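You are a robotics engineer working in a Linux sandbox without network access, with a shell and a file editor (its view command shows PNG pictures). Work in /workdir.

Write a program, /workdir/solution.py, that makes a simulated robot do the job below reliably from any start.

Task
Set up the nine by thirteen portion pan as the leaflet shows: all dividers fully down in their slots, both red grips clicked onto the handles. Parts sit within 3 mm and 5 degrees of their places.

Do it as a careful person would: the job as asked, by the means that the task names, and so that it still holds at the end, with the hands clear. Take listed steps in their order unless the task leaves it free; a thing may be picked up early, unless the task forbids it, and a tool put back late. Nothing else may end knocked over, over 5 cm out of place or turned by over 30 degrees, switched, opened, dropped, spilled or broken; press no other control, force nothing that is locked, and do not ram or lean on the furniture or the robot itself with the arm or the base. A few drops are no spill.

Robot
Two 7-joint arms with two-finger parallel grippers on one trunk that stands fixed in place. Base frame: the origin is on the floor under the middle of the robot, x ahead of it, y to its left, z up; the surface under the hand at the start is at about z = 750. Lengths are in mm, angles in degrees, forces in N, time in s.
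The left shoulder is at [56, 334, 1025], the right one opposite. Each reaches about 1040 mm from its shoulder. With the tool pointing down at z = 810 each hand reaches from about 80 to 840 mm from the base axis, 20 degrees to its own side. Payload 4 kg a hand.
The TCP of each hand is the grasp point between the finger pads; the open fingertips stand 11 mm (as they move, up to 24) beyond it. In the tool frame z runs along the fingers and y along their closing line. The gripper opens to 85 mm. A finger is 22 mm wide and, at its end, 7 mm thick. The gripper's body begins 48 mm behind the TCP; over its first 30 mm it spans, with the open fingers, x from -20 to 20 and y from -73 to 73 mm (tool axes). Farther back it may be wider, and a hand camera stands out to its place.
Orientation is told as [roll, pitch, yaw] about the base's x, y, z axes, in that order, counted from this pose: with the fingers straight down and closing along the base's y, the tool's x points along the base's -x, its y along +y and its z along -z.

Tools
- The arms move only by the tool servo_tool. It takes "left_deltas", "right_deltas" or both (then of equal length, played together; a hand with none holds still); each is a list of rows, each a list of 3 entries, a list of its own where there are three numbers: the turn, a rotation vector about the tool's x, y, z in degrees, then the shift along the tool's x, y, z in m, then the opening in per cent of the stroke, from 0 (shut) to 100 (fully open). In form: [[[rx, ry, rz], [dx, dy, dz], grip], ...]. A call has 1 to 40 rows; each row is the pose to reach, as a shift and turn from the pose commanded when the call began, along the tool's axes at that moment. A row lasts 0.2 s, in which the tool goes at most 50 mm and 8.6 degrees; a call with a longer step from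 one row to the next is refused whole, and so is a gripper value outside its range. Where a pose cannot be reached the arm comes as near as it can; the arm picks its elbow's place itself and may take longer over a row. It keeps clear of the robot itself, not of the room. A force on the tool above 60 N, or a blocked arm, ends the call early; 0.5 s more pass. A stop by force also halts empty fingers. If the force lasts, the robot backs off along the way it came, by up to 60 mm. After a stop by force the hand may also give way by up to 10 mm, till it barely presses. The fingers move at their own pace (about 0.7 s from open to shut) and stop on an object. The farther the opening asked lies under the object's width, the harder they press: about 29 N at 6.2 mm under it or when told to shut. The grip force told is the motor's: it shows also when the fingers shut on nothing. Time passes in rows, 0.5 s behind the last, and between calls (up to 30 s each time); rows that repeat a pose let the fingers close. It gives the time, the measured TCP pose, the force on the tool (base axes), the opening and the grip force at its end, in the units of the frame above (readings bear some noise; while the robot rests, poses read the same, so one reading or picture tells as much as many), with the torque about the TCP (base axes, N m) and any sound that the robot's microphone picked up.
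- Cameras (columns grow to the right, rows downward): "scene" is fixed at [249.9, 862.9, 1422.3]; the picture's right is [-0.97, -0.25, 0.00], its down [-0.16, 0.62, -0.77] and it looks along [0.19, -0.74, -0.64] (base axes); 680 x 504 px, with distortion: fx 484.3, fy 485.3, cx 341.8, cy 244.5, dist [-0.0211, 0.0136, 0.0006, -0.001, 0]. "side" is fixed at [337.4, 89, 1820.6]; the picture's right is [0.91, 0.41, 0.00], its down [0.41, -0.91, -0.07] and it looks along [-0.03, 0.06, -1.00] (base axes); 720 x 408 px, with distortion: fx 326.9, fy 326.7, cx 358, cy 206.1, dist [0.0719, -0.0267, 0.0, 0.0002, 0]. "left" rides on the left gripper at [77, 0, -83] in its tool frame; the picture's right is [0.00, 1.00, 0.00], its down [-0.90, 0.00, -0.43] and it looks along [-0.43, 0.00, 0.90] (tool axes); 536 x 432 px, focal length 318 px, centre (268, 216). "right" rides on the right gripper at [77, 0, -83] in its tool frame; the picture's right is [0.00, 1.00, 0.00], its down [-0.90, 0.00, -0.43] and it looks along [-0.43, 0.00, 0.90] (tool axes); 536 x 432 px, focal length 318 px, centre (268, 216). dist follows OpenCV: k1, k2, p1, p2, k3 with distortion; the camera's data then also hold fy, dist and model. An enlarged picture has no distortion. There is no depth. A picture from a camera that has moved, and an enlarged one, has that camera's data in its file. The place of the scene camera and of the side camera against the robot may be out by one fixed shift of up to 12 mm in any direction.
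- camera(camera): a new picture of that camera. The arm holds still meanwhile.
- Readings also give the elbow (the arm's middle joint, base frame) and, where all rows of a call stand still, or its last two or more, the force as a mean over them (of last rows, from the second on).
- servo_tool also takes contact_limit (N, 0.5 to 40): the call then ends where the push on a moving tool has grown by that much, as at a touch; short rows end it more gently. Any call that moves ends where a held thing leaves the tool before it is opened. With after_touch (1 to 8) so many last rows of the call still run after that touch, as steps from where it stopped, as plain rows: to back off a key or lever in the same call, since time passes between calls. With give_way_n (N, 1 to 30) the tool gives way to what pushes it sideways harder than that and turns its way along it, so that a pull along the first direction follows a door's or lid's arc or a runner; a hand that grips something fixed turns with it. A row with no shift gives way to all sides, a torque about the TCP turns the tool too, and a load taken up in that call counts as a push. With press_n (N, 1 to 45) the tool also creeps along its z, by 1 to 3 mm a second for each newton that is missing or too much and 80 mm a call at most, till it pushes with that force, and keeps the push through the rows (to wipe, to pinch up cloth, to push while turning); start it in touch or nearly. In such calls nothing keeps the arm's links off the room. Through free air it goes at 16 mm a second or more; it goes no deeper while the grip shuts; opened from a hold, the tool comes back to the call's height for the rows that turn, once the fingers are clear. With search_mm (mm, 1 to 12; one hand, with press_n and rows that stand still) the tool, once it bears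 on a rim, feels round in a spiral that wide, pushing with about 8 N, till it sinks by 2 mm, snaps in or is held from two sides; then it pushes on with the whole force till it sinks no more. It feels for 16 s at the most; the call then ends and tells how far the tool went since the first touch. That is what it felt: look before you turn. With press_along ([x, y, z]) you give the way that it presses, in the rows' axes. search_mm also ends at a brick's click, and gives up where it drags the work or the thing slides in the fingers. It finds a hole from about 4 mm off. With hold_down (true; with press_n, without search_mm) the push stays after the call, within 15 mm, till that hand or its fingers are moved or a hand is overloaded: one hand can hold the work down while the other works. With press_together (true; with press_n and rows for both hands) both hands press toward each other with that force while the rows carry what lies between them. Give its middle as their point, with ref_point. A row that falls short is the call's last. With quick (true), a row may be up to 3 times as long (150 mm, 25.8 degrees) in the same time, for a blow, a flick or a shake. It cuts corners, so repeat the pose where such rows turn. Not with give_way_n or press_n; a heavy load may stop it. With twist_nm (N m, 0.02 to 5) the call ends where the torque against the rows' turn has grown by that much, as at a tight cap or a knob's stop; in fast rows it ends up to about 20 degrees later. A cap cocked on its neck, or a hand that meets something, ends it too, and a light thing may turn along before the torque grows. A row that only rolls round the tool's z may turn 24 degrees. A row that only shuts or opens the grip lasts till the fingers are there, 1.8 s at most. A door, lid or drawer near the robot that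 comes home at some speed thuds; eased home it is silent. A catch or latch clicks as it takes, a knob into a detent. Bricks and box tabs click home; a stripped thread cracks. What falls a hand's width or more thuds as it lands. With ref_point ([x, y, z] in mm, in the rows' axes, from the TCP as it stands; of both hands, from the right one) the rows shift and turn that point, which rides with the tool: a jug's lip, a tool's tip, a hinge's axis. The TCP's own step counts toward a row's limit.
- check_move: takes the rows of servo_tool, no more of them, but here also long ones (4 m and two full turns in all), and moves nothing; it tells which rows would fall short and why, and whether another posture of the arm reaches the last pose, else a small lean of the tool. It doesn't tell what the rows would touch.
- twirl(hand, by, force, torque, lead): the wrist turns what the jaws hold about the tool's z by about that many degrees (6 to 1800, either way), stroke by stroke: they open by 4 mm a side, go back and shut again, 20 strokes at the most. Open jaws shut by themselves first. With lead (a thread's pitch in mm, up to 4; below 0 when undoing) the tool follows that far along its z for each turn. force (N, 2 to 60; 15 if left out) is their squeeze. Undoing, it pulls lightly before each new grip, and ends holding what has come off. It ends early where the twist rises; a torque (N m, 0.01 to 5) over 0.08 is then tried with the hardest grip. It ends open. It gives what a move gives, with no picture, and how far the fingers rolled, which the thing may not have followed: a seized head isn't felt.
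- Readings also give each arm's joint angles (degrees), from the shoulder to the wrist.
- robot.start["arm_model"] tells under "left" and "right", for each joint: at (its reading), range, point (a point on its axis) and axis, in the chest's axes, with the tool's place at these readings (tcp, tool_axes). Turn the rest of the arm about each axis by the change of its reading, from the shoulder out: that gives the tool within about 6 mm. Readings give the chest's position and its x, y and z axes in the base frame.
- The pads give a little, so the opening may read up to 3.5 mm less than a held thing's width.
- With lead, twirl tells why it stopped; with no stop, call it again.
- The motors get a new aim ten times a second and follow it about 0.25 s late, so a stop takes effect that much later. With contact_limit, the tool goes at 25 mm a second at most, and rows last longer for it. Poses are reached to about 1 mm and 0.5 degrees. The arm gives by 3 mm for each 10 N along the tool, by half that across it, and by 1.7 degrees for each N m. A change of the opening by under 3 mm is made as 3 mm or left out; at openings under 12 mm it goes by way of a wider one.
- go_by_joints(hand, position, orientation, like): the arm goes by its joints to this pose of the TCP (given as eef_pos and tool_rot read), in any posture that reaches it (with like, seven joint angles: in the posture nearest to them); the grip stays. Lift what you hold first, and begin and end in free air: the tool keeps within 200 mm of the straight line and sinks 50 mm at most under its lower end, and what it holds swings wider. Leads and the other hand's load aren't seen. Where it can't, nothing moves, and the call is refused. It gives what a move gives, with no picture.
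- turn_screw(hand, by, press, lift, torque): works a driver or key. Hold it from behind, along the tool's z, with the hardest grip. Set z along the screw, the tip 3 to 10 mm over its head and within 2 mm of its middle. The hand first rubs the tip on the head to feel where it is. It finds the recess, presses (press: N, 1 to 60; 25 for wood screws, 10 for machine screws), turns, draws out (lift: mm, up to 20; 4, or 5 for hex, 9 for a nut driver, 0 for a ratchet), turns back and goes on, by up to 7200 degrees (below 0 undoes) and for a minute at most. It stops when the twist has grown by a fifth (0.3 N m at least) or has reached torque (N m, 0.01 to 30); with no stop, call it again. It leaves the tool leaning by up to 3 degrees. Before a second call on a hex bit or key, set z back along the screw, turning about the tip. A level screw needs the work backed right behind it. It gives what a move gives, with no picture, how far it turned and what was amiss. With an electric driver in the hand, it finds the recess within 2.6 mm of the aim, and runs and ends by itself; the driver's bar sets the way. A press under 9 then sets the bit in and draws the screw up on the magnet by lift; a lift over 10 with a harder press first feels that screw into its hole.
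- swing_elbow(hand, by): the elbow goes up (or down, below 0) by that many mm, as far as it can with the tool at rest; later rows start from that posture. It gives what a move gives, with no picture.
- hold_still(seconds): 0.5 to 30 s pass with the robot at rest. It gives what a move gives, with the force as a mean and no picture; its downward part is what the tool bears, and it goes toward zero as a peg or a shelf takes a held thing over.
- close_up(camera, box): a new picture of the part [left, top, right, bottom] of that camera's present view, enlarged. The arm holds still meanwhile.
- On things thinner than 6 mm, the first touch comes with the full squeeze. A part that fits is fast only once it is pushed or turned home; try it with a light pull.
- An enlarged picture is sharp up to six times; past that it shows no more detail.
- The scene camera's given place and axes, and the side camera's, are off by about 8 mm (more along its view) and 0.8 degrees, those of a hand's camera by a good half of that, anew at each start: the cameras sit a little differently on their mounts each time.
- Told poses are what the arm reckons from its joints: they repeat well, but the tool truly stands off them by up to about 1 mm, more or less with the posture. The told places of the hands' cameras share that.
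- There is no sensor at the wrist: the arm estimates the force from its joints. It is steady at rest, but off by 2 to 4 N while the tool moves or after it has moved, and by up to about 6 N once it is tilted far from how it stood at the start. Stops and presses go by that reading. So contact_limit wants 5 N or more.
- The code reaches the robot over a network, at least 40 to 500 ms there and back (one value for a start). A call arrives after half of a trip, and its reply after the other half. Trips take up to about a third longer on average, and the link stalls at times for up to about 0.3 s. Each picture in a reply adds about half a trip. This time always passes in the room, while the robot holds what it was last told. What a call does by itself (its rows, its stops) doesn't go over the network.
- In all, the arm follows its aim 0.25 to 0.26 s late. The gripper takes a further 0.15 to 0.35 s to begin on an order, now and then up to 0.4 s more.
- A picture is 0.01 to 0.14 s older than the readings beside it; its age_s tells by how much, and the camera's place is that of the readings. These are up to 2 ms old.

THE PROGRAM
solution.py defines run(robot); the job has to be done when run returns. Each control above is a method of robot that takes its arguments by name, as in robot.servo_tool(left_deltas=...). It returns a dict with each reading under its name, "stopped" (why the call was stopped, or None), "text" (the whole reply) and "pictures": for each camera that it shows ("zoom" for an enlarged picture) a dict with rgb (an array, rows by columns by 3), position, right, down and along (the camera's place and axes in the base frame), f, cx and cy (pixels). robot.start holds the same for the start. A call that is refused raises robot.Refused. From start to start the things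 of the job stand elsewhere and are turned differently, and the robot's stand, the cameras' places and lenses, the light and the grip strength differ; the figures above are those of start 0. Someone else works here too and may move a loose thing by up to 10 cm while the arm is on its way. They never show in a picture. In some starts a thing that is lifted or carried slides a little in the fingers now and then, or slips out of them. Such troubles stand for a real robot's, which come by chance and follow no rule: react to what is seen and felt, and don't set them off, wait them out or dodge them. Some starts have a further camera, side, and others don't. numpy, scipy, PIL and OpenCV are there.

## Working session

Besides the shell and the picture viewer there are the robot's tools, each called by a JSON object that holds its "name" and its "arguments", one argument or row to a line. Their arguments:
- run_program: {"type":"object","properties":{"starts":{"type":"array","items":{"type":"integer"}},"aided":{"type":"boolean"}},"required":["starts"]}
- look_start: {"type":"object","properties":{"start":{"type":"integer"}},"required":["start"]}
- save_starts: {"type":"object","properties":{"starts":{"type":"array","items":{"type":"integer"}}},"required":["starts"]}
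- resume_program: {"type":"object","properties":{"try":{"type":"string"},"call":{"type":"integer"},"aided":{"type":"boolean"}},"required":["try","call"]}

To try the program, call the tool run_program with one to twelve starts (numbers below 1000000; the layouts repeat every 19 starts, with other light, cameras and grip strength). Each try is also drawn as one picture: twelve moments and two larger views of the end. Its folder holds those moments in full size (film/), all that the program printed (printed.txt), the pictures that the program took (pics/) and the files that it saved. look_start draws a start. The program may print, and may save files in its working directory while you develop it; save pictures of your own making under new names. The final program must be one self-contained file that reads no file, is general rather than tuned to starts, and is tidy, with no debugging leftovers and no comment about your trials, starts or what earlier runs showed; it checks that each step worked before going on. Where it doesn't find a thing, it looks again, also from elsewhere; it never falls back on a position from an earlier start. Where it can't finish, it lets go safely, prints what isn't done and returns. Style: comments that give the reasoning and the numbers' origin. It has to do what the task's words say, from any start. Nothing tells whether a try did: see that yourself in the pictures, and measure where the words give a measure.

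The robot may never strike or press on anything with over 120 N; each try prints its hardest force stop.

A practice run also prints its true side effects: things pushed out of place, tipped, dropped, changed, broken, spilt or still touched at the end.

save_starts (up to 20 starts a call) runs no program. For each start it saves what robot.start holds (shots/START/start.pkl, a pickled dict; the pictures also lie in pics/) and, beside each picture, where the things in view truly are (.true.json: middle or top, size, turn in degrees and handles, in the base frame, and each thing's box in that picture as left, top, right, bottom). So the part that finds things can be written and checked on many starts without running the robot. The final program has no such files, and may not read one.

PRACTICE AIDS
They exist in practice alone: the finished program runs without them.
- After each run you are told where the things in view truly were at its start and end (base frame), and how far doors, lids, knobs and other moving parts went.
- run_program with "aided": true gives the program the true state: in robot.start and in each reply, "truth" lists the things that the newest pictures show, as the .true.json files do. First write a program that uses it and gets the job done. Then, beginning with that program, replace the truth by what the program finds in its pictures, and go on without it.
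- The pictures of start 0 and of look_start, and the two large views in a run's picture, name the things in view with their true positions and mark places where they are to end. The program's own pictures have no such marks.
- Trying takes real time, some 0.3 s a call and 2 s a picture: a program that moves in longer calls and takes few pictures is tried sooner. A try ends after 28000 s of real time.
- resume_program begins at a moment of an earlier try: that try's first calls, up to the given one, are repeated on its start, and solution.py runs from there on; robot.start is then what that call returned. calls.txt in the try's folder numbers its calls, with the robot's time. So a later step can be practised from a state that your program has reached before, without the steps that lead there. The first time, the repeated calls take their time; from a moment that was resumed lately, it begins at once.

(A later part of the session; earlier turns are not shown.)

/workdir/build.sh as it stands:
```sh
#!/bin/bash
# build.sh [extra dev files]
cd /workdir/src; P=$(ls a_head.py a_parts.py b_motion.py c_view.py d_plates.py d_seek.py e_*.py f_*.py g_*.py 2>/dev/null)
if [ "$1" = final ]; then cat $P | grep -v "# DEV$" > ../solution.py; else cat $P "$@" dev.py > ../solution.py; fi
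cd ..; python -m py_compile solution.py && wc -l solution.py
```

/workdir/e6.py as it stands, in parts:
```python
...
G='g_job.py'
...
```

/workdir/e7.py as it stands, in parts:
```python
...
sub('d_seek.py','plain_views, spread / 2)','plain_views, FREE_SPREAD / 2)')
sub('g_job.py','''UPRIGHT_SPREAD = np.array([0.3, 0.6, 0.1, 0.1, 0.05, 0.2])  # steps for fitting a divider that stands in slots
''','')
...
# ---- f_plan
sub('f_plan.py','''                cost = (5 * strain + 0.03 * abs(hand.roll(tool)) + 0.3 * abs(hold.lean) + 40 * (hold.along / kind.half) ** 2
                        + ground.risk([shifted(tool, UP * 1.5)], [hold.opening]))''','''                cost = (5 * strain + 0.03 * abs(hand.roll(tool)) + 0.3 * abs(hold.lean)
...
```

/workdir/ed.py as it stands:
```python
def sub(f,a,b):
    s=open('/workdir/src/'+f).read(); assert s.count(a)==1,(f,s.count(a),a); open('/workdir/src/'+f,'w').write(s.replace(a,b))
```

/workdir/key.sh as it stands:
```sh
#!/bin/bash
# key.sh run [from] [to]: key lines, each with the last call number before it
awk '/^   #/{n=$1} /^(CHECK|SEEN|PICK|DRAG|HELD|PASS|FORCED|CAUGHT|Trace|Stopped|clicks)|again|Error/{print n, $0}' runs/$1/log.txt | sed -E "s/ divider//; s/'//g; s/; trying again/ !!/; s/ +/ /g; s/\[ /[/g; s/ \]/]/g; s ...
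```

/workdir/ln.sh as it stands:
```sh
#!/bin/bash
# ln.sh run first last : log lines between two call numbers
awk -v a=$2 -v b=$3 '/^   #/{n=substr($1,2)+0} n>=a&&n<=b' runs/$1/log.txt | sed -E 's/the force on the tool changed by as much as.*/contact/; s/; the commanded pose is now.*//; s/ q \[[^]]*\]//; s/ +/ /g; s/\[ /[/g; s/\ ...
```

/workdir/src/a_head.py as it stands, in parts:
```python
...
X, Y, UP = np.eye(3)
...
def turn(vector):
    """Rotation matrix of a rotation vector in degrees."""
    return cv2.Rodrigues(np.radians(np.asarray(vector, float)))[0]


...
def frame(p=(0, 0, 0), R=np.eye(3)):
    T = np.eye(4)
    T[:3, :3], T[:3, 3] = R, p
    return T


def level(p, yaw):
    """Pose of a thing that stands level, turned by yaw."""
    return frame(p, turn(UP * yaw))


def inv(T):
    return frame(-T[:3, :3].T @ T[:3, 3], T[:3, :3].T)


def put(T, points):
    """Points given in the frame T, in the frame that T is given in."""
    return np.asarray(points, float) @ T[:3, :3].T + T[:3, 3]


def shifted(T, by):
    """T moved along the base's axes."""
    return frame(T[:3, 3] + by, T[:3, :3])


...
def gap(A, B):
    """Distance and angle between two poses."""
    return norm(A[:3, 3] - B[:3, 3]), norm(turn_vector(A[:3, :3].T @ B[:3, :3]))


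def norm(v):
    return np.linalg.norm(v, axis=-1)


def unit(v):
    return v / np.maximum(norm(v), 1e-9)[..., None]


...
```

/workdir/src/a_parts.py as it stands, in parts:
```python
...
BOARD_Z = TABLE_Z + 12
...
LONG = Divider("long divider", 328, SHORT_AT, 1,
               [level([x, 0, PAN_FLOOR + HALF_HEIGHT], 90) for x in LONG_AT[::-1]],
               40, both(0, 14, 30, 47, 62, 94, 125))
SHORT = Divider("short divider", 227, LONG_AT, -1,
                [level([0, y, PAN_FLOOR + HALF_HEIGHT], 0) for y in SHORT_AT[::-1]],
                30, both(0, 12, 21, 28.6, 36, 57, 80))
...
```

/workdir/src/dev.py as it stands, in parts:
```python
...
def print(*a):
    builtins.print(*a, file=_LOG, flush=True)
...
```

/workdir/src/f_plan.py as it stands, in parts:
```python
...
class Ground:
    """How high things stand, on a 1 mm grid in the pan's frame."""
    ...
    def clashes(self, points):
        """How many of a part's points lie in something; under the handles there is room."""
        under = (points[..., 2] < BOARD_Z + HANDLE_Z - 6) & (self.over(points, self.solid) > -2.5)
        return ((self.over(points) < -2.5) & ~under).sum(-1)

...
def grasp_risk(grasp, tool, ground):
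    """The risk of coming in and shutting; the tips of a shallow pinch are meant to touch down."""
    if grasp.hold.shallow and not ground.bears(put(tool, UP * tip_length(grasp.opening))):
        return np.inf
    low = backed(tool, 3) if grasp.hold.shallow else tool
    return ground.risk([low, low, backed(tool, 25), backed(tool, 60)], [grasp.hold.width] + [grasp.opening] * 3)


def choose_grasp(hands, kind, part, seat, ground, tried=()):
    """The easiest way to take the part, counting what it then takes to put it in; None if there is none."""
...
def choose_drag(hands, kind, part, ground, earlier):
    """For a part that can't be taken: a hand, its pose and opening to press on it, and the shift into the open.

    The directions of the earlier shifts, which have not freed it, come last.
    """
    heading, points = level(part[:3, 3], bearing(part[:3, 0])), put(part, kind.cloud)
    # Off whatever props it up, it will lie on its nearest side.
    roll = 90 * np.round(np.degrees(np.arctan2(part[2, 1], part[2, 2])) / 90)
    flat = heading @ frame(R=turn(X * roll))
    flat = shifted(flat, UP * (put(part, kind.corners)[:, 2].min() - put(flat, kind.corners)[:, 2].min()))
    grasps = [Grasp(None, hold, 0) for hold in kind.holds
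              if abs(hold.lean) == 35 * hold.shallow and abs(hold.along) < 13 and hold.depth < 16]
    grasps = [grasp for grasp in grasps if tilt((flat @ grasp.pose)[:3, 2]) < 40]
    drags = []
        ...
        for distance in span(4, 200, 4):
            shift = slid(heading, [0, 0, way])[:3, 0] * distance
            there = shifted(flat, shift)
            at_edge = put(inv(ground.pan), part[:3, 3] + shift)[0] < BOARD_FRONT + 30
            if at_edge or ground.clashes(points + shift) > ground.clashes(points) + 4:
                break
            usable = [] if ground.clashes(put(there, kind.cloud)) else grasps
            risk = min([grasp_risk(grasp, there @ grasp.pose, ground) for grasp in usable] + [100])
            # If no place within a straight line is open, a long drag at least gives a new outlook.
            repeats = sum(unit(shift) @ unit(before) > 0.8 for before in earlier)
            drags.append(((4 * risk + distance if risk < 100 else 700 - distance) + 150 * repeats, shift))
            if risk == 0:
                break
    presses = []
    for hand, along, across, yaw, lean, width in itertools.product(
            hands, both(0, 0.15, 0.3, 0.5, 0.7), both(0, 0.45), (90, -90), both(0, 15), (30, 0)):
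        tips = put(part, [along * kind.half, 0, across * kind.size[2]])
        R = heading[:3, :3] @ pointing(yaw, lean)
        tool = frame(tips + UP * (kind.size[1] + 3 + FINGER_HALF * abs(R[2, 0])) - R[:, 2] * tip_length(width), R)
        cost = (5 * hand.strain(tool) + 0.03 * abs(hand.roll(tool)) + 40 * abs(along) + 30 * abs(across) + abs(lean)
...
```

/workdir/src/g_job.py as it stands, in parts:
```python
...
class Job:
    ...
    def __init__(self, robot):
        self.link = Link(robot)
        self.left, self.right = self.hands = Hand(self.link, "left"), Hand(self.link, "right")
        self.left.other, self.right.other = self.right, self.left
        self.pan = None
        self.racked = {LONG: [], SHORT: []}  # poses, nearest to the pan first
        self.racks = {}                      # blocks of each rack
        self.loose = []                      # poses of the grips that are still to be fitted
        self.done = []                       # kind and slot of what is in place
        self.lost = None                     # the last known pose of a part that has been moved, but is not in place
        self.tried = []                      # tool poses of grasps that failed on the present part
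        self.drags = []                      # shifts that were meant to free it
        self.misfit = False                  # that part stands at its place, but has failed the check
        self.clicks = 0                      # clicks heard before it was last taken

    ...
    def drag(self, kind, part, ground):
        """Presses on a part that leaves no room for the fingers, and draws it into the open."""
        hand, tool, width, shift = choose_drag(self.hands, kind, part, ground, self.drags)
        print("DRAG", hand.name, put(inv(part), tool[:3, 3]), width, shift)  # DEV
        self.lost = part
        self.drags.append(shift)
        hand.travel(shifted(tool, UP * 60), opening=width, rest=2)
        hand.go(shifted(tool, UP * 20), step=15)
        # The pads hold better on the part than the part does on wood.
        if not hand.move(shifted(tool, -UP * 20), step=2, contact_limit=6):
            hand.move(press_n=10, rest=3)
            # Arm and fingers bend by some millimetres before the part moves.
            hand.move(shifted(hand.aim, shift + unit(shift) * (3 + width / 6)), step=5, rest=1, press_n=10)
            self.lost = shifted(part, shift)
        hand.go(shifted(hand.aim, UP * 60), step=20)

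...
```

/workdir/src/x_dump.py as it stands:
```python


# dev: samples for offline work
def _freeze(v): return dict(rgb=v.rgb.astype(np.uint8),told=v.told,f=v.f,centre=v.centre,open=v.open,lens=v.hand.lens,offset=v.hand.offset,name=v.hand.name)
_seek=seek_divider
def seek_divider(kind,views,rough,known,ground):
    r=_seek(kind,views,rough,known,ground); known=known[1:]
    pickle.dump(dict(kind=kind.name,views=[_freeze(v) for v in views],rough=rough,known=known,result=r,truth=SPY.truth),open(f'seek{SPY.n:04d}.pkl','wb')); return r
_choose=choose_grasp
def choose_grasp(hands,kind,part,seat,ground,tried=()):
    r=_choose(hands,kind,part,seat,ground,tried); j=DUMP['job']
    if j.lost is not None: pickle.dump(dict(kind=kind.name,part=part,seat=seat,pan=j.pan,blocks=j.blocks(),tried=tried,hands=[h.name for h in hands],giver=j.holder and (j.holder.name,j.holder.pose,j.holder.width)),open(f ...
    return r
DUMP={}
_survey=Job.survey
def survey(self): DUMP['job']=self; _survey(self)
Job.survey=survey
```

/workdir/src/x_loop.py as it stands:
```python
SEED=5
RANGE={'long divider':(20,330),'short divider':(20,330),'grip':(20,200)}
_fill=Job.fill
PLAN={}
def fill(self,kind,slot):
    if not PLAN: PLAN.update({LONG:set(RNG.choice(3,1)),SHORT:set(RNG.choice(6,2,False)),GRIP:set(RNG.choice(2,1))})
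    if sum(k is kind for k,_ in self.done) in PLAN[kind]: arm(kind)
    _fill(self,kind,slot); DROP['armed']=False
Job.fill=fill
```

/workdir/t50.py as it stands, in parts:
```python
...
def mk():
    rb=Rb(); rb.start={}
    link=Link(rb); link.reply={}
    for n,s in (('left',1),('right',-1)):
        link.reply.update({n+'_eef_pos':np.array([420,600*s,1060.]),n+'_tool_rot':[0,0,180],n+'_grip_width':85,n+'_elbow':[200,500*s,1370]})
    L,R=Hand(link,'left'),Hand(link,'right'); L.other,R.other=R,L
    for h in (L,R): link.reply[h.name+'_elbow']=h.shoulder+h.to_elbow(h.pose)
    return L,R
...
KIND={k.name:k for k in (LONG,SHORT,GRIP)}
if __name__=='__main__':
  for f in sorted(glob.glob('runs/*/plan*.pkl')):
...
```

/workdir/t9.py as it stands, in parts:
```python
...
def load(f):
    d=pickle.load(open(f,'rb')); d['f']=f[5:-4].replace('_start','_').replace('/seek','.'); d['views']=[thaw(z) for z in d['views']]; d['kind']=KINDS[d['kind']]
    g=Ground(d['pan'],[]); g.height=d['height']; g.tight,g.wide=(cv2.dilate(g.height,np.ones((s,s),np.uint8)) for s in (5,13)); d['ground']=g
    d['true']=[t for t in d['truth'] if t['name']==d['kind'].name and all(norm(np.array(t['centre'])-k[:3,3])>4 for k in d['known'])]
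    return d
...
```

```bash
cd /workdir && ./key.sh 028_start146 1 75
```

```text
#75 a long slipped out of the left hand !!
#93 SEEN long [-53.5 216.1 4.5] x [-1. 0. 0.] z [-0. -1. -0.2] 0.78 err [-1 1 -1] tilt 101
#93 DRAG left [24.7 -27.5 -5.4] 0 [-94.8 -14.9 0.]
#116 SEEN long [-60. 213.2 3.9] x [-1. 0. -0.] z [-0. -1. -0.2] 0.79 err [-1 1 -1] tilt 100
#116 DRAG left [24.6 -27.6 -4.7] 0 [-87.2 -11.5 0.]
#140 SEEN long [-66.6 211.4 4.] x [-1. 0.1 0.] z [-0.1 -1. -0.2] 0.79 err [-1 1 -1] tilt 100
#140 DRAG left [24.6 -27.6 -4.4] 0 [-79.5 -9. 0.]
#164 SEEN long [-69.4 210.7 4.] x [-1. 0.1 0.] z [-0.1 -1. -0.2] 0.78 err [-1 0 -1] tilt 100
#164 DRAG left [24.6 -27.6 -4.5] 0 [-79.5 -8.6 0.]
#188 SEEN long [-73.3 209.9 -0.2] x [-1. 0.1 0.] z [-0.1 -1. 0.] 0.73 err [-1 0 -1] tilt 90
#188 DRAG left [82.2 -28. 0.5] 0 [67.8 -4.8 0.]
#212 SEEN long [-8.1 205.1 1.1] x [-1. 0.1 -0.] z [-0.1 -1. 0.] 0.73 err [-1 1 0] tilt 90
#212 DRAG left [82. -28. 0.8] 0 [-5.6 -5.8 0.]
#235 SEEN long [-12.8 201.9 0.6] x [1. -0.1 -0.] z [-0.1 -1. 0.] 0.68 err [-1 1 0] tilt 90
#235 DRAG left [-82. 28. 0.6] 0 [-13.4 8.8 0.]
#242 the long cant be got into the open !!
#258 SEEN long [-23.4 209. 0.6] x [-1. 0.1 0.] z [-0.1 -1. 0.] 0.71 err [-1 1 0] tilt 90
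#258 DRAG left [82. -28. 0.4] 0 [9.5 -12.8 0.]
#281 SEEN long [-14.1 199.5 0.5] x [1. -0. -0.] z [-0. -1. 0.] 0.66 err [-1 1 0] tilt 90
#281 DRAG left [-82. 28. 0.6] 0 [12.7 9.7 0.]
#304 SEEN long [-2.8 205.8 0.8] x [-1. 0.1 -0.] z [-0.1 -1. 0.] 0.73 err [0 1 0] tilt 90
#304 DRAG left [82. -28. 1.2] 0 [-0.4 -8. 0.]
#327 SEEN long [-2.7 201.4 1.1] x [1. -0. 0.] z [-0. -1. 0.] 0.68 err [-1 0 0] tilt 90
#327 DRAG left [-82. 28. 0.9] 0 [2.4 11.8 0.]
#350 SEEN long [-1.6 206.3 1.] x [1. -0.1 0.] z [-0.1 -1. 0.] 0.74 err [0 1 0] tilt 90
#350 DRAG left [-82. 28. 0.7] 0 [-8.2 -8.7 0.]
#373 SEEN long [-9.3 199.1 0.4] x [-1. 0.1 0.] z [-0.1 -1. 0.] 0.68 err [-1 1 -1] tilt 90
#373 DRAG left [82. -28. 0.4] 0 [-16.7 10.9 0.]
#396 SEEN long [-22.9 208.9 0.3] x [1. -0.1 -0.] z [-0.1 -1. 0.] 0.71 err [0 1 -1] tilt 90
#396 DRAG left [-82. 28. 0.5] 0 [20. -1.1 0.]
#403 the long cant be got into the open !!
#419 SEEN long [-2.3 207.4 1.] x [-1. 0.1 -0.] z [-0.1 -1. 0.] 0.73 err [-1 0 0] tilt 90
#419 DRAG left [82. -28. 0.6] 0 [-0.7 -12. 0.]
#442 SEEN long [-2.3 201.9 1.] x [-1. -0. -0.] z [0. -1. 0.] 0.68 err [-1 1 0] tilt 90
#442 DRAG left [82. -28. 1.1] 0 [2. 11.8 0.]
#465 SEEN long [-1.9 204.6 0.8] x [-1. 0. -0.] z [-0. -1. 0.] 0.76 err [-1 1 0] tilt 90
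#465 DRAG left [81.9 -28. 1.3] 0 [-10.4 -12.1 0.]
#488 SEEN long [-11.8 193.6 0.4] x [1. -0. 0.] z [-0. -1. 0.] 0.66 err [-1 1 -1] tilt 90
#488 DRAG left [-82. 28. 0.5] 0 [9.2 7.7 0.]
#511 SEEN long [-2.5 199.6 1.2] x [-1. 0. -0.] z [-0. -1. 0.] 0.68 err [-1 1 0] tilt 90
#511 DRAG left [82. -28. 1.] 0 [-12.7 15.5 0.]
#534 SEEN long [-12. 212.6 0.9] x [1. -0. -0.] z [-0. -1. -0.] 0.75 err [0 0 0] tilt 90
#534 DRAG left [-82. 28. -0.1] 0 [-118.5 -18.7 0.]
#557 SEEN long [-125.5 194.6 -0.] x [-1. 0. 0.] z [-0. -1. 0.] 0.75 err [-1 1 -1] tilt 90
#557 DRAG left [0.1 -28. 0.1] 0 [-0. -4. 0.]
#566 the long cant be got into the open !!
#582 SEEN long [-124.1 190.6 -0.1] x [-1. 0. 0.] z [-0. -1. 0.] 0.76 err [-1 0 -1] tilt 90
#582 DRAG left [0.2 -28. 0.1] 0 [0.1 4. 0.]
#606 SEEN long [-123.2 194.5 0.3] x [-1. 0. 0.] z [-0. -1. 0.] 0.75 err [0 1 -1] tilt 90
#606 DRAG left [0.1 -28. 0.1] 0 [-2.6 -3.1 0.]
#630 SEEN long [-124.1 191.7 0.] x [1. -0. -0.] z [-0. -1. 0.] 0.76 err [-1 0 -1] tilt 90
#630 DRAG left [-0. 28. 0.2] 0 [-2.6 3.1 0.]
#654 SEEN long [-125.3 194.9 0.2] x [-1. 0. 0.] z [-0. -1. 0.] 0.75 err [-1 0 -1] tilt 90
#654 DRAG left [0.1 -28. 0.1] 0 [0.7 3.9 0.]
#678 SEEN long [-123.9 198.2 0.1] x [-1. 0. 0.] z [-0. -1. 0.] 0.75 err [-1 1 -1] tilt 90
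#678 DRAG left [0.1 -28. 0.1] 0 [-5.2 -6.1 0.]
#702 SEEN long [-127.8 191.7 0.3] x [-1. 0. 0.] z [-0. -1. -0.] 0.76 err [-1 1 -1] tilt 90
#702 PICK long left [518.9 338.3 762.3] {roll 90 along 12 lean 25 depth 2 skew 0}
#732 SEEN long [1.1 0.1 54.2] x [1. -0.3 0.] z [-0.3 -1. -0.] 0.82 err [0 0 -1] tilt 90
#732 PICK long left [645.9 145.5 816.2] {roll 0 along -14 lean 0 depth 25 skew -30}
#777 FORCED DROP row 7 of 17
#778 a long slipped out of the left hand !!
#796 SEEN long [-78. 174.9 52.1] x [0.7 -0.7 0.2] z [-0.7 -0.7 0.2] 0.73 err [0 1 -1] tilt 80
#796 PICK long left [568.7 321.2 814.1] {roll 0 along -62 lean -10 depth 25 skew -15}
#842 FORCED DROP row 0 of 15
#843 a short slipped out of the left hand !!
#863 SEEN short [-94.4 -208.1 22.4] x [-1. -0. -0.] z [-0. 0.2 1.] 0.6 err [0 2 -1] tilt 10
#865 PICK short left [550.5 -62.4 784.4] {roll 0 along 21 lean 5 depth 25 skew 0}
#976 FORCED DROP row 0 of 13
#977 a short slipped out of the right hand !!
#996 SEEN short [-100.4 -334.8 24.3] x [1. -0. -0.] z [0. -0.7 0.7] 0.68 err [-1 1 -1] tilt 44
#996 DRAG right [-0. 19.8 19.8] 0 [3.1 2.6 0.]
#1019 SEEN short [-100. -335.9 25.7] x [-1. 0. 0.] z [0. -0.8 0.7] 0.7 err [-1 1 0] tilt 48
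#1019 DRAG right [0.2 -21.1 18.4] 0 [160. -0.1 0.]
#1043 SEEN short [22.7 -341.5 17.8] x [-1. 0. 0.1] z [-0. -1. 0.] 0.81 err [0 2 1] tilt 90
```

```bash
cd /workdir && ./ln.sh 028_start146 93 101 220; ./ln.sh 028_start146 188 196 220;  python rp.py 3 500 028_start146:85,87,89,91,93,116
```

```text
 #93 camera left 
SEEN long divider [-53.5 216.1 4.5] x [-1. 0. 0.] z [-0. -1. -0.2] 0.78 err [-1 1 -1] tilt 101
DRAG left [24.7 -27.5 -5.4] 0 [-94.8 -14.9 0. ]
 #94 234s l [566.4 360.4 854.3] [0 0 -91] F [4 0 0] w 0.0 
 #95 235s l [566.1 360.2 814.3] [0 0 -91] F [2 -1 1] w 0.0 
 #96 239s l [566.5 360.7 794. ] [0 0 -91] F [3 0 3] w 0.0 cl6 ["stopped in row 13 (left hand): contact
 #97 240s l [566.8 360.6 793.6] [0 0 -91] F [1 0 9] w 0.0 {'press_n': 10} 
 #98 246s l [472.8 344.9 790.6] [1 0 -91] F [9 0 9] w 0.0 {'press_n': 10} 
 #99 247s l [469.3 346.1 846.4] [0 0 -91] F [3 0 -2] w 0.0 
 #100 249s l [472.7 344.7 849.8] [0 0 -91] F [2 0 -1] w 0.0 
 #101 253s l [581.4 173.5 1033.1] [0 25 180] F [3 0 0] w 85.0 
 #188 camera left 
SEEN long divider [-73.3 209.9 -0.2] x [-1. 0.1 0. ] z [-0.1 -1. 0. ] 0.73 err [-1 0 -1] tilt 90
DRAG left [82.2 -28. 0.5] 0 [67.8 -4.8 0. ]
 #189 531s l [419.4 600.5 1059.8] [0 0 -180] F [3 -2 0] w 85.0 
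 #190 535s l [489.5 360.5 850.6] [0 0 -94] F [4 0 0] w 0.0 
 #191 537s l [489.7 360.4 810.3] [0 0 -94] F [4 2 1] w 0.0 
 #192 541s l [489.6 360.1 787.8] [0 0 -94] F [2 2 2] w 0.0 cl6 ["stopped in row 14 (left hand): contact
 #193 542s l [489.6 360.1 787.7] [0 0 -94] F [0 2 10] w 0.0 {'press_n': 10} 
 #194 547s l [559.8 355.4 787.6] [0 0 -94] F [-1 2 9] w 0.0 {'press_n': 10} 
 #195 548s l [560.2 354.6 843.4] [0 0 -94] F [3 0 -1] w 0.0 
 #196 550s l [559.5 355.8 847.6] [0 0 -94] F [2 -1 -2] w 0.0 
```

View /workdir/v/a.png

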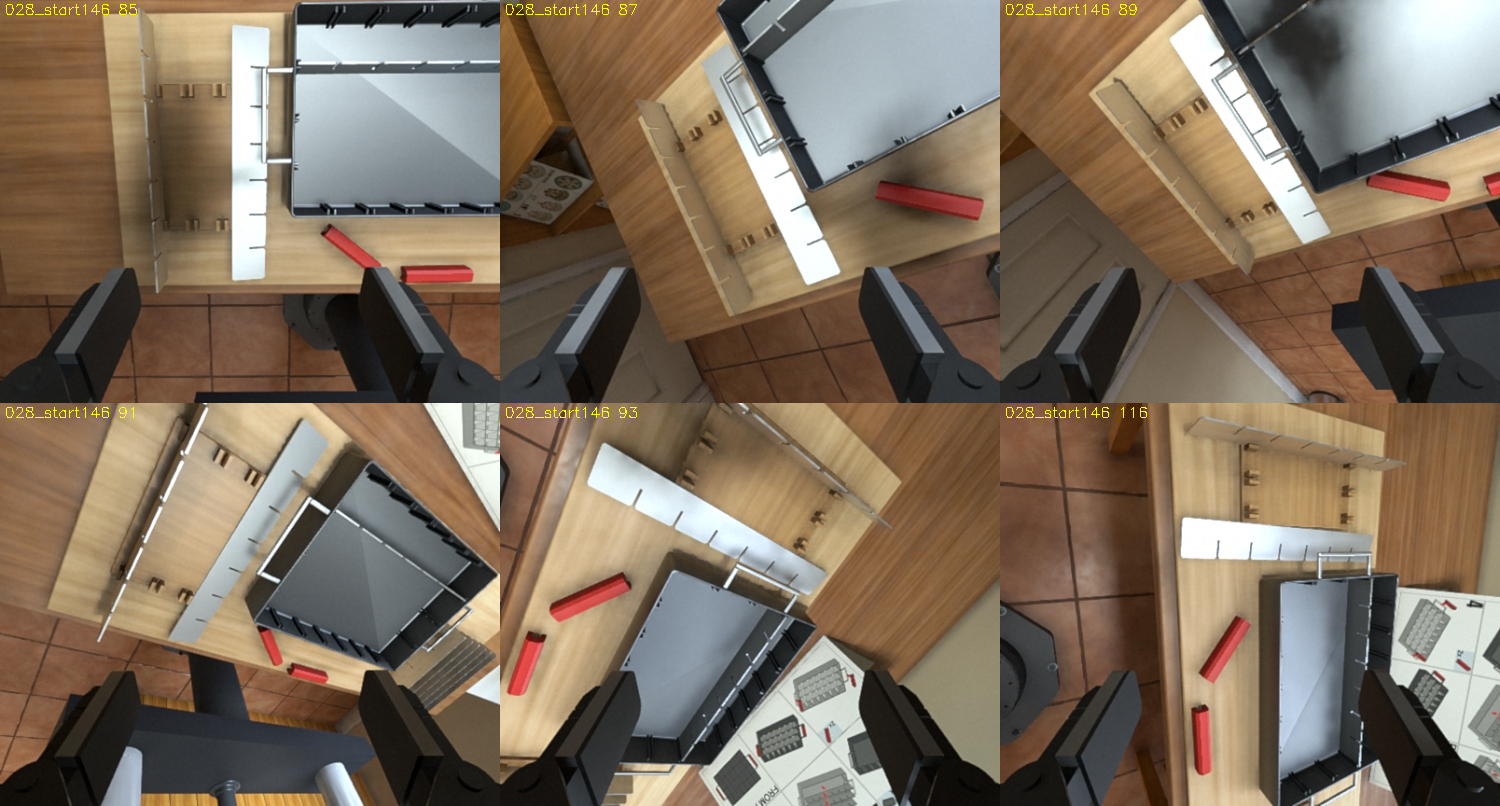

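```bash
cd /workdir && cat > t51.py <<'EOF'
from t50 import *
L,Rr=mk()
def sim(d,kind,part,seed,noise=1.0,n=10):
    rng=np.random.default_rng(seed); pan=d['pan']; drags=[]; out=[]; G=Ground(pan,d['blocks'],BOARD_Z)
    for k in range(n):
        g=choose_grasp([L,Rr],kind,part,d['seat'],G,[])
        if g: return out+['GRASP',g.hold.along,g.hold.lean,grasp_risk(g,part@g.pose,G)]
        try: r=choose_drag([L,Rr],kind,part,G,drags)
        except Trouble as e: return out+[str(e)]
        sh=r[3]; drags.append(ENTRY(part,sh))
        for _ in range(30):
            new=shifted(part,sh*(1+noise*rng.uniform(-.1,.05))+np.r_[rng.normal(0,1.5*noise,2),0]); new=frame(new[:3,3],turn(UP*rng.normal(0,1.2*noise))@new[:3,:3])
            if not G.clashes(put(new,kind.cloud)): break
        part=new; out.append(put(inv(pan),part[:3,3])[:2].round().astype(int).tolist())
    return out+['FAIL']
ENTRY=lambda part,sh: sh
if __name__=='__main__':
    for n in (188,212,304,557):
        d=pickle.load(open(f'runs/028_start146/plan{n:04d}.pkl','rb'))
        for noise in (0,1):
            t=time.time(); print(n,noise,sim(d,LONG,d['part'],1,noise),round(time.time()-t),flush=True)
EOF
python t51.py
```

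```text
188 0 [[-197, 219], 'GRASP', 0, -25, 0.0] 9
188 1 [[-193, 219], 'GRASP', 0, -25, 0.0] 8
212 0 [[-160, 216], 'GRASP', 6, -25, 0.0] 7
212 1 [[-155, 216], 'GRASP', 12, -25, 0.0] 7
304 0 [[-159, 214], 'GRASP', 6, -25, 0.0] 7
304 1 [[-154, 215], 'GRASP', 12, -25, 0.0] 7
557 0 [[-130, 195], 'GRASP', 12, 25, 12.0] 11
557 1 [[-128, 195], 'GRASP', 12, 25, 12.0] 11
```

```bash
cd /workdir && cat > e8.py <<'EOF'
from ed import sub
sub('f_plan.py','''    The directions of the earlier shifts, which have not freed it, come last.
    """
''','''    earlier holds the places and shifts of the drags so far; what has failed from here before comes last.
    """
    failed = [shift for place, shift in earlier if gap(place, part)[0] < 25]
''')
sub('f_plan.py','''            # If no place within a straight line is open, a long drag at least gives a new outlook.
            repeats = sum(unit(shift) @ unit(before) > 0.8 for before in earlier)
            drags.append(((4 * risk + distance if risk < 100 else 700 - distance) + 150 * repeats, shift))
''','''            repeats = sum(norm(shift - before) < 8 + norm(before) / 2 for before in failed)
            # If no place within a straight line is open, a long drag at least gives a new outlook.
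            drags.append(((7 * risk + distance if risk < 100 else 700 - distance) + 150 * repeats, shift))
''')
sub('g_job.py','''        self.drags.append(shift)
''','''        self.drags.append((part, shift))
''')
sub('g_job.py','''        self.drags = []                      # shifts that were meant to free it
''','''        self.drags = []                      # where it lay and how it was drawn, each time it had to be freed
''')
EOF
python e8.py && sed -i 's/^ENTRY=.*/ENTRY=lambda part,sh: (part,sh)/' t51.py && cat > t52.py <<'EOF'
from t51 import *
d=pickle.load(open('runs/024_start131/plan0405.pkl','rb')); pan=d['pan']
isgrip=lambda b: abs(norm(b[0]-b[4])-90)<1 and abs(norm(b[0]-b[2])-20)<1
d['blocks']=[b for b in d['blocks'] if not isgrip(b)]
for x,y,yaw in [(-45,-205,-3),(48,-206,0),(-100,-210,0),(-60,-193,0),(-20,-200,2),(-130,-208,0),(-204,-205,0)]:
    t=time.time(); print((x,y,yaw),sim(d,SHORT,pan@level([x,y,1.5],yaw)@frame(R=turn(X*90)),0),round(time.time()-t),flush=True)
EOF
python t52.py & python t51.py; wait; ./build.sh x_dump.py x_force.py x_loop.py
```

```text
188 0 [[-197, 219], 'GRASP', 0, -25, 0.0] 10
(-45, -205, -3) [[-180, -197], 'GRASP', -26, 35, 12.0] 11
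188 1 [[-193, 219], 'GRASP', 0, -25, 0.0] 9
(48, -206, 0) [[-151, -205], [-145, -192], 'GRASP', -12, 35, 12.0] 15
212 0 [[-160, 216], 'GRASP', 6, -25, 0.0] 8
212 1 [[-155, 216], 'GRASP', 12, -25, 0.0] 8
(-100, -210, 0) [[-131, -191], 'GRASP', -12, 35, 12.0] 10
304 0 [[-159, 214], 'GRASP', 6, -25, 0.0] 8
(-60, -193, 0) [[-192, -192], 'GRASP', -12, 35, 12.0] 12
304 1 [[-154, 215], 'GRASP', 12, -25, 0.0] 8
557 0 [[-130, 195], 'GRASP', 12, 25, 12.0] 12
(-20, -200, 2) [[-156, -204], [-200, -196], 'GRASP', -12, 35, 12.0] 15
(-130, -208, 0) [[-127, -191], 'GRASP', -12, 35, 12.0] 10
557 1 [[-128, 195], 'GRASP', 12, 25, 12.0] 12
(-204, -205, 0) ['GRASP', -18, 35, 12.0] 3
2407 solution.py
```

```bash
cd /workdir && tail -5 solution.py && grep -n "def calibrate_cameras\|def hangs_free\|def roofed\|failed = " solution.py
```

```text
    if 'dev_setup' in globals(): dev_setup(SPY)
    try: _run(SPY)
    except Exception: print(traceback.format_exc()); builtins.print(traceback.format_exc()[-600:])
    builtins.print(''.join(l for l in open('log.txt') if 'again' in l or l.startswith(('Stopped','All nine')))[-900:])
    print('cpu', round(time.process_time() - t))
1322:    def roofed(self, points, margin=18):
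1477:    failed = [shift for place, shift in earlier if gap(place, part)[0] < 25]
1643:    def calibrate_cameras(self, higher):
1852:    def hangs_free(self, hand, ground):
```

{"name": "run_program", "arguments": {
  "starts": [148,151,146,152],
  "aided": true
}}

```text
start 148: the program ran to its end; ended at 1380 s after 560 calls; force stops 0; side effects: none; picture: runs/029_start148/film.png
truly, at the start (base frame, mm): portion pan middle [454.0, 71.0, 789.0], turned -91.0 degrees; long divider middle [407.0, 405.0, 793.0], turned -1.0 degrees; long divider middle [407.0, 365.0, 793.0], turned -1.0 degrees; long divider middle [406.0, 325.0, 793.0], turned -1.0 degrees; short divider middle [343.0, -178.0, 793.0], turned -1.0 degrees; short divider middle [343.0, -208.0, 793.0], turned -1.0 degrees; short divider middle [343.0, -238.0, 793.0], turned -1.0 degrees; short divider middle [342.0, -268.0, 793.0], turned -1.0 degrees; short divider middle [342.0, -298.0, 793.0], turned -1.0 degrees; short divider middle [342.0, -328.0, 793.0], turned -1.0 degrees; silicone grip middle [277.0, 96.0, 771.0], turned -109.0 degrees; silicone grip middle [247.0, -60.0, 771.0], turned 60.0 degrees; short divider holder middle [342.0, -253.0, 773.0], turned -91.0 degrees; long divider holder middle [407.0, 365.0, 773.0], turned -91.0 degrees; beech pastry board middle [403.0, 50.0, 756.0], turned -91.0 degrees; pan leaflet middle [749.0, 83.0, 883.0], turned -83.0 degrees
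truly, at the end (base frame, mm): portion pan middle [454.0, 71.0, 789.0], turned -91.0 degrees; long divider middle [397.0, 72.0, 789.0], turned -91.0 degrees; long divider middle [454.0, 71.0, 789.0], turned -91.0 degrees; long divider middle [511.0, 71.0, 789.0], turned -91.0 degrees; short divider middle [455.0, 189.0, 789.0], turned -1.0 degrees; short divider middle [455.0, 141.0, 789.0], turned -1.0 degrees; short divider middle [454.0, 95.0, 789.0], turned -1.0 degrees; short divider middle [454.0, 48.0, 789.0], turned -1.0 degrees; short divider middle [453.0, 0.0, 789.0], turned -1.0 degrees; short divider middle [453.0, -47.0, 789.0], turned -1.0 degrees; silicone grip middle [456.0, 271.0, 812.0], turned -91.0 degrees; silicone grip middle [452.0, -129.0, 812.0], turned 90.0 degrees; plastic measure middle [460.0, -634.0, 753.0], turned 178.0 degrees; plastic measure middle [640.0, -610.0, 752.0], turned 10.0 degrees; long divider holder middle [407.0, 367.0, 773.0], turned -91.0 degrees; plastic measure middle [620.0, -742.0, 753.0], turned -5.0 degrees
a long divider slipped out of the left hand; trying again
a short divider slipped out of the right hand; trying again
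a short divider slipped out of the right hand; trying again
a grip slipped out of the left hand; trying again
All nine dividers are down in their slots and both grips have clicked on.

start 151: the program ran to its end; ended at 1477 s after 632 calls; force stops 0; side effects: none; picture: runs/029_start151/film.png
truly, at the start (base frame, mm): portion pan middle [507.0, 190.0, 789.0], turned -90.0 degrees; long divider middle [457.0, 523.0, 793.0], turned 0.0 degrees; long divider middle [457.0, 483.0, 793.0], turned 0.0 degrees; long divider middle [457.0, 443.0, 793.0], turned 0.0 degrees; short divider middle [399.0, -60.0, 793.0], turned 0.0 degrees; short divider middle [399.0, -90.0, 793.0], turned 0.0 degrees; short divider middle [399.0, -120.0, 793.0], turned 0.0 degrees; short divider middle [399.0, -150.0, 793.0], turned 0.0 degrees; short divider middle [399.0, -180.0, 793.0], turned 0.0 degrees; short divider middle [399.0, -210.0, 793.0], turned 0.0 degrees; silicone grip middle [306.0, 273.0, 771.0], turned 127.0 degrees; silicone grip middle [314.0, 134.0, 771.0], turned -29.0 degrees; long divider holder middle [457.0, 483.0, 773.0], turned -90.0 degrees; short divider holder middle [399.0, -135.0, 773.0], turned -90.0 degrees; beech pastry board middle [457.0, 168.0, 756.0], turned -90.0 degrees; pan leaflet middle [771.0, 131.0, 883.0], turned -92.0 degrees
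truly, at the end (base frame, mm): portion pan middle [508.0, 190.0, 789.0], turned -90.0 degrees; long divider middle [451.0, 190.0, 789.0], turned 90.0 degrees; long divider middle [508.0, 190.0, 789.0], turned -90.0 degrees; long divider middle [565.0, 190.0, 789.0], turned -90.0 degrees; short divider middle [508.0, 308.0, 789.0], turned 0.0 degrees; short divider middle [508.0, 260.0, 789.0], turned 0.0 degrees; short divider middle [508.0, 213.0, 789.0], turned 0.0 degrees; short divider middle [508.0, 167.0, 789.0], turned 0.0 degrees; short divider middle [508.0, 119.0, 789.0], turned 0.0 degrees; short divider middle [508.0, 72.0, 789.0], turned 0.0 degrees; silicone grip middle [508.0, 390.0, 812.0], turned 90.0 degrees; silicone grip middle [508.0, -10.0, 812.0], turned -90.0 degrees; long divider holder middle [457.0, 483.0, 773.0], turned -90.0 degrees; plastic measure middle [510.0, -534.0, 753.0], turned 178.0 degrees; plastic measure middle [670.0, -642.0, 753.0], turned -5.0 degrees; plastic measure middle [690.0, -511.0, 752.0], turned 10.0 degrees
a long divider slipped out of the left hand; trying again
a short divider slipped out of the left hand; trying again
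a short divider slipped out of the right hand; trying again
a grip slipped out of the left hand; trying again
All nine dividers are down in their slots and both grips have clicked on.

start 146: the program ran to its end; ended at 1416 s after 592 calls; force stops 0; side effects: none; picture: runs/029_start146/film.png
truly, at the start (base frame, mm): portion pan middle [645.0, 143.0, 789.0], turned -90.0 degrees; long divider middle [595.0, 476.0, 793.0], turned 0.0 degrees; long divider middle [595.0, 436.0, 793.0], turned 0.0 degrees; long divider middle [595.0, 396.0, 793.0], turned 0.0 degrees; short divider middle [537.0, -107.0, 793.0], turned 0.0 degrees; short divider middle [537.0, -137.0, 793.0], turned 0.0 degrees; short divider middle [537.0, -167.0, 793.0], turned 0.0 degrees; short divider middle [537.0, -197.0, 793.0], turned 0.0 degrees; short divider middle [537.0, -227.0, 793.0], turned 0.0 degrees; short divider middle [537.0, -257.0, 793.0], turned 0.0 degrees; silicone grip middle [472.0, 221.0, 771.0], turned 141.0 degrees; silicone grip middle [435.0, 101.0, 771.0], turned 1.0 degrees; beech pastry board middle [595.0, 121.0, 756.0], turned -90.0 degrees; long divider holder middle [595.0, 436.0, 773.0], turned -90.0 degrees; short divider holder middle [537.0, -182.0, 773.0], turned -90.0 degrees
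truly, at the end (base frame, mm): portion pan middle [645.0, 144.0, 789.0], turned -90.0 degrees; long divider middle [588.0, 144.0, 789.0], turned -90.0 degrees; long divider middle [646.0, 144.0, 789.0], turned -90.0 degrees; long divider middle [703.0, 144.0, 789.0], turned -90.0 degrees; short divider middle [645.0, 262.0, 789.0], turned 0.0 degrees; short divider middle [645.0, 215.0, 789.0], turned 0.0 degrees; short divider middle [646.0, 168.0, 789.0], turned 0.0 degrees; short divider middle [646.0, 120.0, 789.0], turned 0.0 degrees; short divider middle [646.0, 73.0, 789.0], turned 0.0 degrees; short divider middle [646.0, 26.0, 789.0], turned 0.0 degrees; silicone grip middle [645.0, 344.0, 812.0], turned 90.0 degrees; silicone grip middle [645.0, -56.0, 812.0], turned 90.0 degrees; long divider holder middle [595.0, 438.0, 773.0], turned -90.0 degrees; plastic measure middle [660.0, -584.0, 753.0], turned 178.0 degrees
a long divider slipped out of the left hand; trying again
a long divider slipped out of the left hand; trying again
a short divider slipped out of the left hand; trying again
a short divider slipped out of the left hand; trying again
a short divider slipped out of the right hand; trying again
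a grip slipped out of the left hand; trying again
All nine dividers are down in their slots and both grips have clicked on.

start 152: the program ran to its end; ended at 1953 s after 778 calls; force stops 0; side effects: none; picture: runs/029_start152/film.png
truly, at the start (base frame, mm): portion pan middle [448.0, 162.0, 789.0], turned -89.0 degrees; long divider middle [392.0, 495.0, 793.0], turned 1.0 degrees; long divider middle [393.0, 455.0, 793.0], turned 1.0 degrees; long divider middle [393.0, 415.0, 793.0], turned 1.0 degrees; short divider middle [345.0, -89.0, 793.0], turned 1.0 degrees; short divider middle [345.0, -119.0, 793.0], turned 1.0 degrees; short divider middle [346.0, -149.0, 793.0], turned 1.0 degrees; short divider middle [346.0, -179.0, 793.0], turned 1.0 degrees; short divider middle [347.0, -209.0, 793.0], turned 1.0 degrees; short divider middle [347.0, -239.0, 793.0], turned 1.0 degrees; silicone grip middle [260.0, 293.0, 771.0], turned -131.0 degrees; silicone grip middle [250.0, 74.0, 771.0], turned -130.0 degrees; short divider holder middle [346.0, -164.0, 773.0], turned -89.0 degrees; beech pastry board middle [398.0, 140.0, 756.0], turned -89.0 degrees; long divider holder middle [393.0, 455.0, 773.0], turned -89.0 degrees; pan leaflet middle [741.0, 198.0, 883.0], turned -99.0 degrees
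truly, at the end (base frame, mm): portion pan middle [448.0, 162.0, 789.0], turned -89.0 degrees; long divider middle [391.0, 161.0, 789.0], turned -89.0 degrees; long divider middle [448.0, 162.0, 789.0], turned -89.0 degrees; long divider middle [506.0, 163.0, 789.0], turned -89.0 degrees; short divider middle [446.0, 280.0, 789.0], turned 1.0 degrees; short divider middle [447.0, 232.0, 789.0], turned 1.0 degrees; short divider middle [448.0, 186.0, 789.0], turned 1.0 degrees; short divider middle [448.0, 138.0, 789.0], turned 1.0 degrees; short divider middle [450.0, 91.0, 789.0], turned 1.0 degrees; short divider middle [451.0, 44.0, 789.0], turned 1.0 degrees; silicone grip middle [444.0, 362.0, 812.0], turned -89.0 degrees; silicone grip middle [452.0, -38.0, 812.0], turned -89.0 degrees; plastic measure middle [460.0, -584.0, 753.0], turned 178.0 degrees; long divider holder middle [393.0, 455.0, 773.0], turned -89.0 degrees; plastic measure middle [620.0, -692.0, 753.0], turned -5.0 degrees
a long divider slipped out of the left hand; trying again
a short divider slipped out of the right hand; trying again
a short divider slipped out of the right hand; trying again
a short divider slipped out of the right hand; trying again
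a short divider slipped out of the right hand; trying again
the fingers missed the short divider; trying again
a grip slipped out of the left hand; trying again
All nine dividers are down in their slots and both grips have clicked on.
```

```bash
cd /workdir && sed -i 's/\^(CHECK|SEEN|PICK/^(WAY OUT \\[a|CHECK|SEEN|PICK/' key.sh && for s in 151 146 152 148; do echo == $s; ./key.sh 029_start$s | grep -v "CHECK\|clicks\|PICK grip"; done
```

```text
== 151
#117 FORCED DROP row 2 of 17
#118 a long slipped out of the left hand !!
#140 SEEN long [-53.1 239.2 15.2] x [1. -0.2 -0.1] z [-0.2 -1. -0.] 0.8 err [-1 0 -2] tilt 92
#140 PICK long left [454.5 429.5 777.2] {roll -90 along -12 lean 12 depth 11 skew 0}
#145 WAY OUT [array([0. 0. 27.]) array([7.1 29.1 27.])]
#154 HELD [0.6 1.6 0.2] [-1.1 0.2 0.7] 0.76 err [0 0 0] tilt 92
#165 HELD [-0.5 -0.4 0.6] [0.3 -0.1 -0.4] 0.58 err [0 1 0] tilt 45
#165 PASS right {roll 0 along 30 lean 0 depth 25 skew 0}
#216 FORCED DROP row 1 of 15
#217 a short slipped out of the left hand !!
#238 SEEN short [-103.1 -195.6 34.9] x [-0.9 0.1 -0.3] z [0.1 1. 0.] 0.77 err [0 0 -1] tilt 88
#241 PICK short right [403.6 -5.1 796.9] {roll -90 along 50 lean 0 depth 11 skew 0}
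#258 HELD [-0.4 -0.3 -1.5] [-0.7 -0.2 0.] 0.61 err [1 0 -1] tilt 44
#258 PASS left {roll 0 along -21 lean 0 depth 25 skew 0}
#378 FORCED DROP row 1 of 13
#379 a short slipped out of the right hand !!
#399 SEEN short [-88.1 -258.2 23.8] x [1. 0. 0.] z [-0. 1. -0.] 0.85 err [0 0 1] tilt 90
#399 PICK short right [419.1 -67.7 785.8] {roll 90 along 0 lean -12 depth 11 skew 0}
#416 HELD [-0.5 2.1 -1.3] [-0.2 -0.1 -0.3] 0.62 err [-1 1 -1] tilt 45
#416 PASS left {roll 0 along -36 lean 0 depth 25 skew 0}
#536 SEEN grip [-193.2 -56.9 7.9] x [-0.5 -0.9 -0.] z [0. -0. 1.] 0.92 err [0 0 -1] tilt 0
#542 FORCED DROP row 1 of 13
#543 a grip slipped out of the left hand !!
#558 SEEN grip [-179. -59.2 8.9] x [0.6 0.8 0.] z [0.8 -0.6 0.] 0.95 err [0 0 -1] tilt 90
#576 HELD [0.7 1.1 0.9] [4.2 0.5 0.3] 0.93 err [0 0 1] tilt 60
#576 PASS right {roll 0 along 0 lean 0 depth 16.5 skew 0}
#610 SEEN grip [-201.7 81.9 8.1] x [-0.8 -0.6 0.] z [0. 0. 1.] 0.93 err [0 0 -1] tilt 0
== 146
#73 FORCED DROP row 2 of 6
#74 a long slipped out of the left hand !!
#92 SEEN long [-50.8 294.7 30.1] x [-1. -0. 0.] z [0. 0. 1.] 0.65 err [-1 3 -1] tilt 0
#99 a long slipped out of the left hand !!
#117 SEEN long [18. 28.3 31.] x [0.1 -1. -0.2] z [1. 0.1 0.] 0.73 err [0 2 -1] tilt 89
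#117 PICK long left [662.3 172.8 793.] {roll 90 along 0 lean 24 depth 11 skew 15}
#133 HELD [0.3 -2.6 -2.] [-2.8 -0.2 0.4] 0.8 err [0 0 1] tilt 93
#133 PASS right {roll 0 along 14 lean 20 depth 25 skew 15}
#222 a short slipped out of the left hand !!
#243 SEEN short [-108.1 -250.5 28.6] x [1. 0. -0.] z [0. 0. 1.] 0.69 err [-1 1 -2] tilt 0
#245 PICK short left [537.3 -106.1 790.6] {roll 0 along 21 lean 0 depth 25 skew 0}
#289 FORCED DROP row 5 of 14
#290 a short slipped out of the left hand !!
#309 SEEN short [-54.9 -102.4 64.2] x [-1. 0. 0.1] z [0.1 0.5 0.8] 0.62 err [0 1 -1] tilt 32
#309 PICK short left [588.7 42.7 826.2] {roll 0 along -21 lean 0 depth 25 skew 0}
#422 FORCED DROP row 4 of 6
#423 a short slipped out of the right hand !!
#441 SEEN short [-110.9 -369.3 27.8] x [1. -0. -0.] z [0. -0. 1.] 0.74 err [0 1 -3] tilt 0
#441 PICK short right [535.2 -224.8 789.8] {roll 0 along -21 lean 5 depth 25 skew 0}
#525 SEEN grip [-209.6 -43.4 8.] x [0. -1. -0.] z [0. -0. 1.] 0.77 err [0 1 -1] tilt 0
#530 FORCED DROP row 4 of 7
#531 a grip slipped out of the left hand !!
#543 SEEN grip [-210.2 -43.5 8.] x [0. -1. -0.] z [0. -0. 1.] 0.84 err [0 1 -1] tilt 0
#572 SEEN grip [-173.5 77.1 7.8] x [0.6 0.8 0.] z [-0. 0. 1.] 0.81 err [-1 1 -1] tilt 0
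== 152
#86 FORCED DROP row 0 of 17
#87 a long slipped out of the left hand !!
#109 SEEN long [-41.7 265.5 22.] x [-1. 0.2 0.] z [0.2 1. -0.] 0.84 err [-1 0 -1] tilt 90
#109 PICK long left [401.1 427.1 784.] {roll -90 along 0 lean 0 depth 11 skew 0}
#125 HELD [-2. 0.1 0.] [0.2 0.2 -0.1] 0.67 err [-1 0 -1] tilt 60
#125 PASS right {roll 0 along -47 lean 0 depth 25 skew 0}
#290 FORCED DROP row 7 of 14
#291 a short slipped out of the right hand !!
#314 SEEN short [-36.1 -72.9 52.3] x [1. 0. -0.] z [-0. 1. 0.] 0.86 err [-1 0 -1] tilt 90
#314 PICK short left [412. 89. 814.3] {roll 0 along -36 lean 5 depth 25 skew 45}
#390 FORCED DROP row 3 of 12
#391 a short slipped out of the right hand !!
#414 SEEN short [-60.1 -212.9 4.7] x [1. 0. -0.] z [-0. 1. -0.2] 0.78 err [-1 0 0] tilt 100
#414 DRAG right [-17.2 -27.5 -5.3] 0 [-110.6 17.7 0.]
#442 SEEN short [-128.3 -200.3 1.6] x [-1. -0. 0.] z [-0. 1. 0.] 0.76 err [-1 -1 1] tilt 90
#442 DRAG right [0.1 28. 0.4] 0 [-1.5 7.9 0.]
#470 SEEN short [-129.1 -191.2 1.2] x [1. 0. -0.] z [-0. 1. 0.] 0.78 err [-1 0 0] tilt 90
#470 PICK short right [322. -32. 763.2] {roll 90 along -12 lean 35 depth 2 skew 0}
#476 WAY OUT [array([0. 0. 3.]) array([-60.  -0.7 3.])]
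#477 a short slipped out of the right hand !!
#498 SEEN short [-188.8 -191.9 1.4] x [-1. -0. 0.] z [-0. 1. 0.] 0.82 err [-1 -1 0] tilt 90
#498 PICK short right [262.2 -33.6 763.4] {roll -90 along 12 lean 35 depth 2 skew 0}
#506 a short slipped out of the right hand !!
#528 SEEN short [-189.2 -202.9 1.5] x [-1. -0.1 0.] z [-0.1 1. 0.] 0.8 err [-1 0 1] tilt 90
#530 PICK short left [261.9 -44.4 763.5] {roll -90 along 26 lean -35 depth 2 skew 0}
#564 SEEN short [3. -1.9 52.3] x [1. 0.3 0.] z [-0.3 1. 0.] 0.88 err [-1 -1 -1] tilt 90
#564 PICK short left [450.3 160.4 814.3] {roll 90 along 12 lean -35 depth 2 skew 0}
#573 the fingers missed the short !!
#594 SEEN short [3. -1.7 52.3] x [-1. -0.3 -0.] z [-0.3 1. -0.] 0.87 err [-1 0 -1] tilt 91
#594 PICK short left [449.9 160.6 814.3] {roll -90 along 12 lean 35 depth 2 skew 0}
#613 HELD [-1.2 0.7 0.1] [-0.9 0.1 0.1] 0.48 err [0 0 -2] tilt 1
#613 PASS right {roll 0 along -36 lean 0 depth 25 skew 0}
#702 SEEN grip [-200. -85.3 8.5] x [-0.8 0.6 0.] z [-0. -0. 1.] 0.87 err [-2 0 0] tilt 0
#708 FORCED DROP row 3 of 7
#709 a grip slipped out of the left hand !!
#723 SEEN grip [-200.8 -85. 8.6] x [-0.8 0.6 0.] z [-0. -0. 1.] 0.87 err [-1 0 0] tilt 0
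#756 SEEN grip [-185.9 134. 8.2] x [-0.7 0.7 0.] z [-0. -0. 1.] 0.83 err [-1 0 -1] tilt 0
== 148
#114 FORCED DROP row 8 of 17
#115 a long slipped out of the left hand !!
#137 SEEN long [-71.5 130.8 53.1] x [-0.6 0.8 0.] z [-0.8 -0.6 0.] 0.83 err [0 0 -1] tilt 90
#137 PICK long left [384. 204.4 815.1] {roll 0 along 94 lean -10 depth 25 skew 30}
#255 FORCED DROP row 6 of 14
#256 a short slipped out of the right hand !!
#276 SEEN short [-45.1 -92.9 53.5] x [-1. -0. 0.] z [-0. 1. 0.] 0.87 err [0 1 1] tilt 90
#280 PICK short left [408.4 -19.6 815.5] {roll 0 along -21 lean 0 depth 25 skew -30}
#357 FORCED DROP row 6 of 12
#358 a short slipped out of the right hand !!
#378 SEEN short [-32.8 -153.4 55.2] x [1. 0. 0.] z [-0. 1. 0.] 0.85 err [0 1 0] tilt 90
#378 PICK short right [420. -80.6 817.2] {roll 90 along 0 lean -12 depth 11 skew 0}
#396 HELD [0.1 1.1 -0.9] [-0.9 0.1 0.] 0.58 err [1 1 -2] tilt 46
#396 PASS left {roll 0 along -36 lean 0 depth 25 skew 0}
#486 SEEN grip [-205.3 -132.9 9.4] x [0.9 -0.5 -0.] z [0. 0. 1.] 0.87 err [1 2 0] tilt 0
#516 SEEN grip [-177.1 22.1 8.] x [-0.9 0.3 -0.] z [-0. -0. 1.] 0.71 err [0 1 -1] tilt 0
#523 FORCED DROP row 2 of 11
#524 a grip slipped out of the left hand !!
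#539 SEEN grip [-112.1 87.2 61.5] x [-1. 0.2 0.1] z [0.1 0.1 1.] 0.81 err [0 1 -1] tilt 5
```

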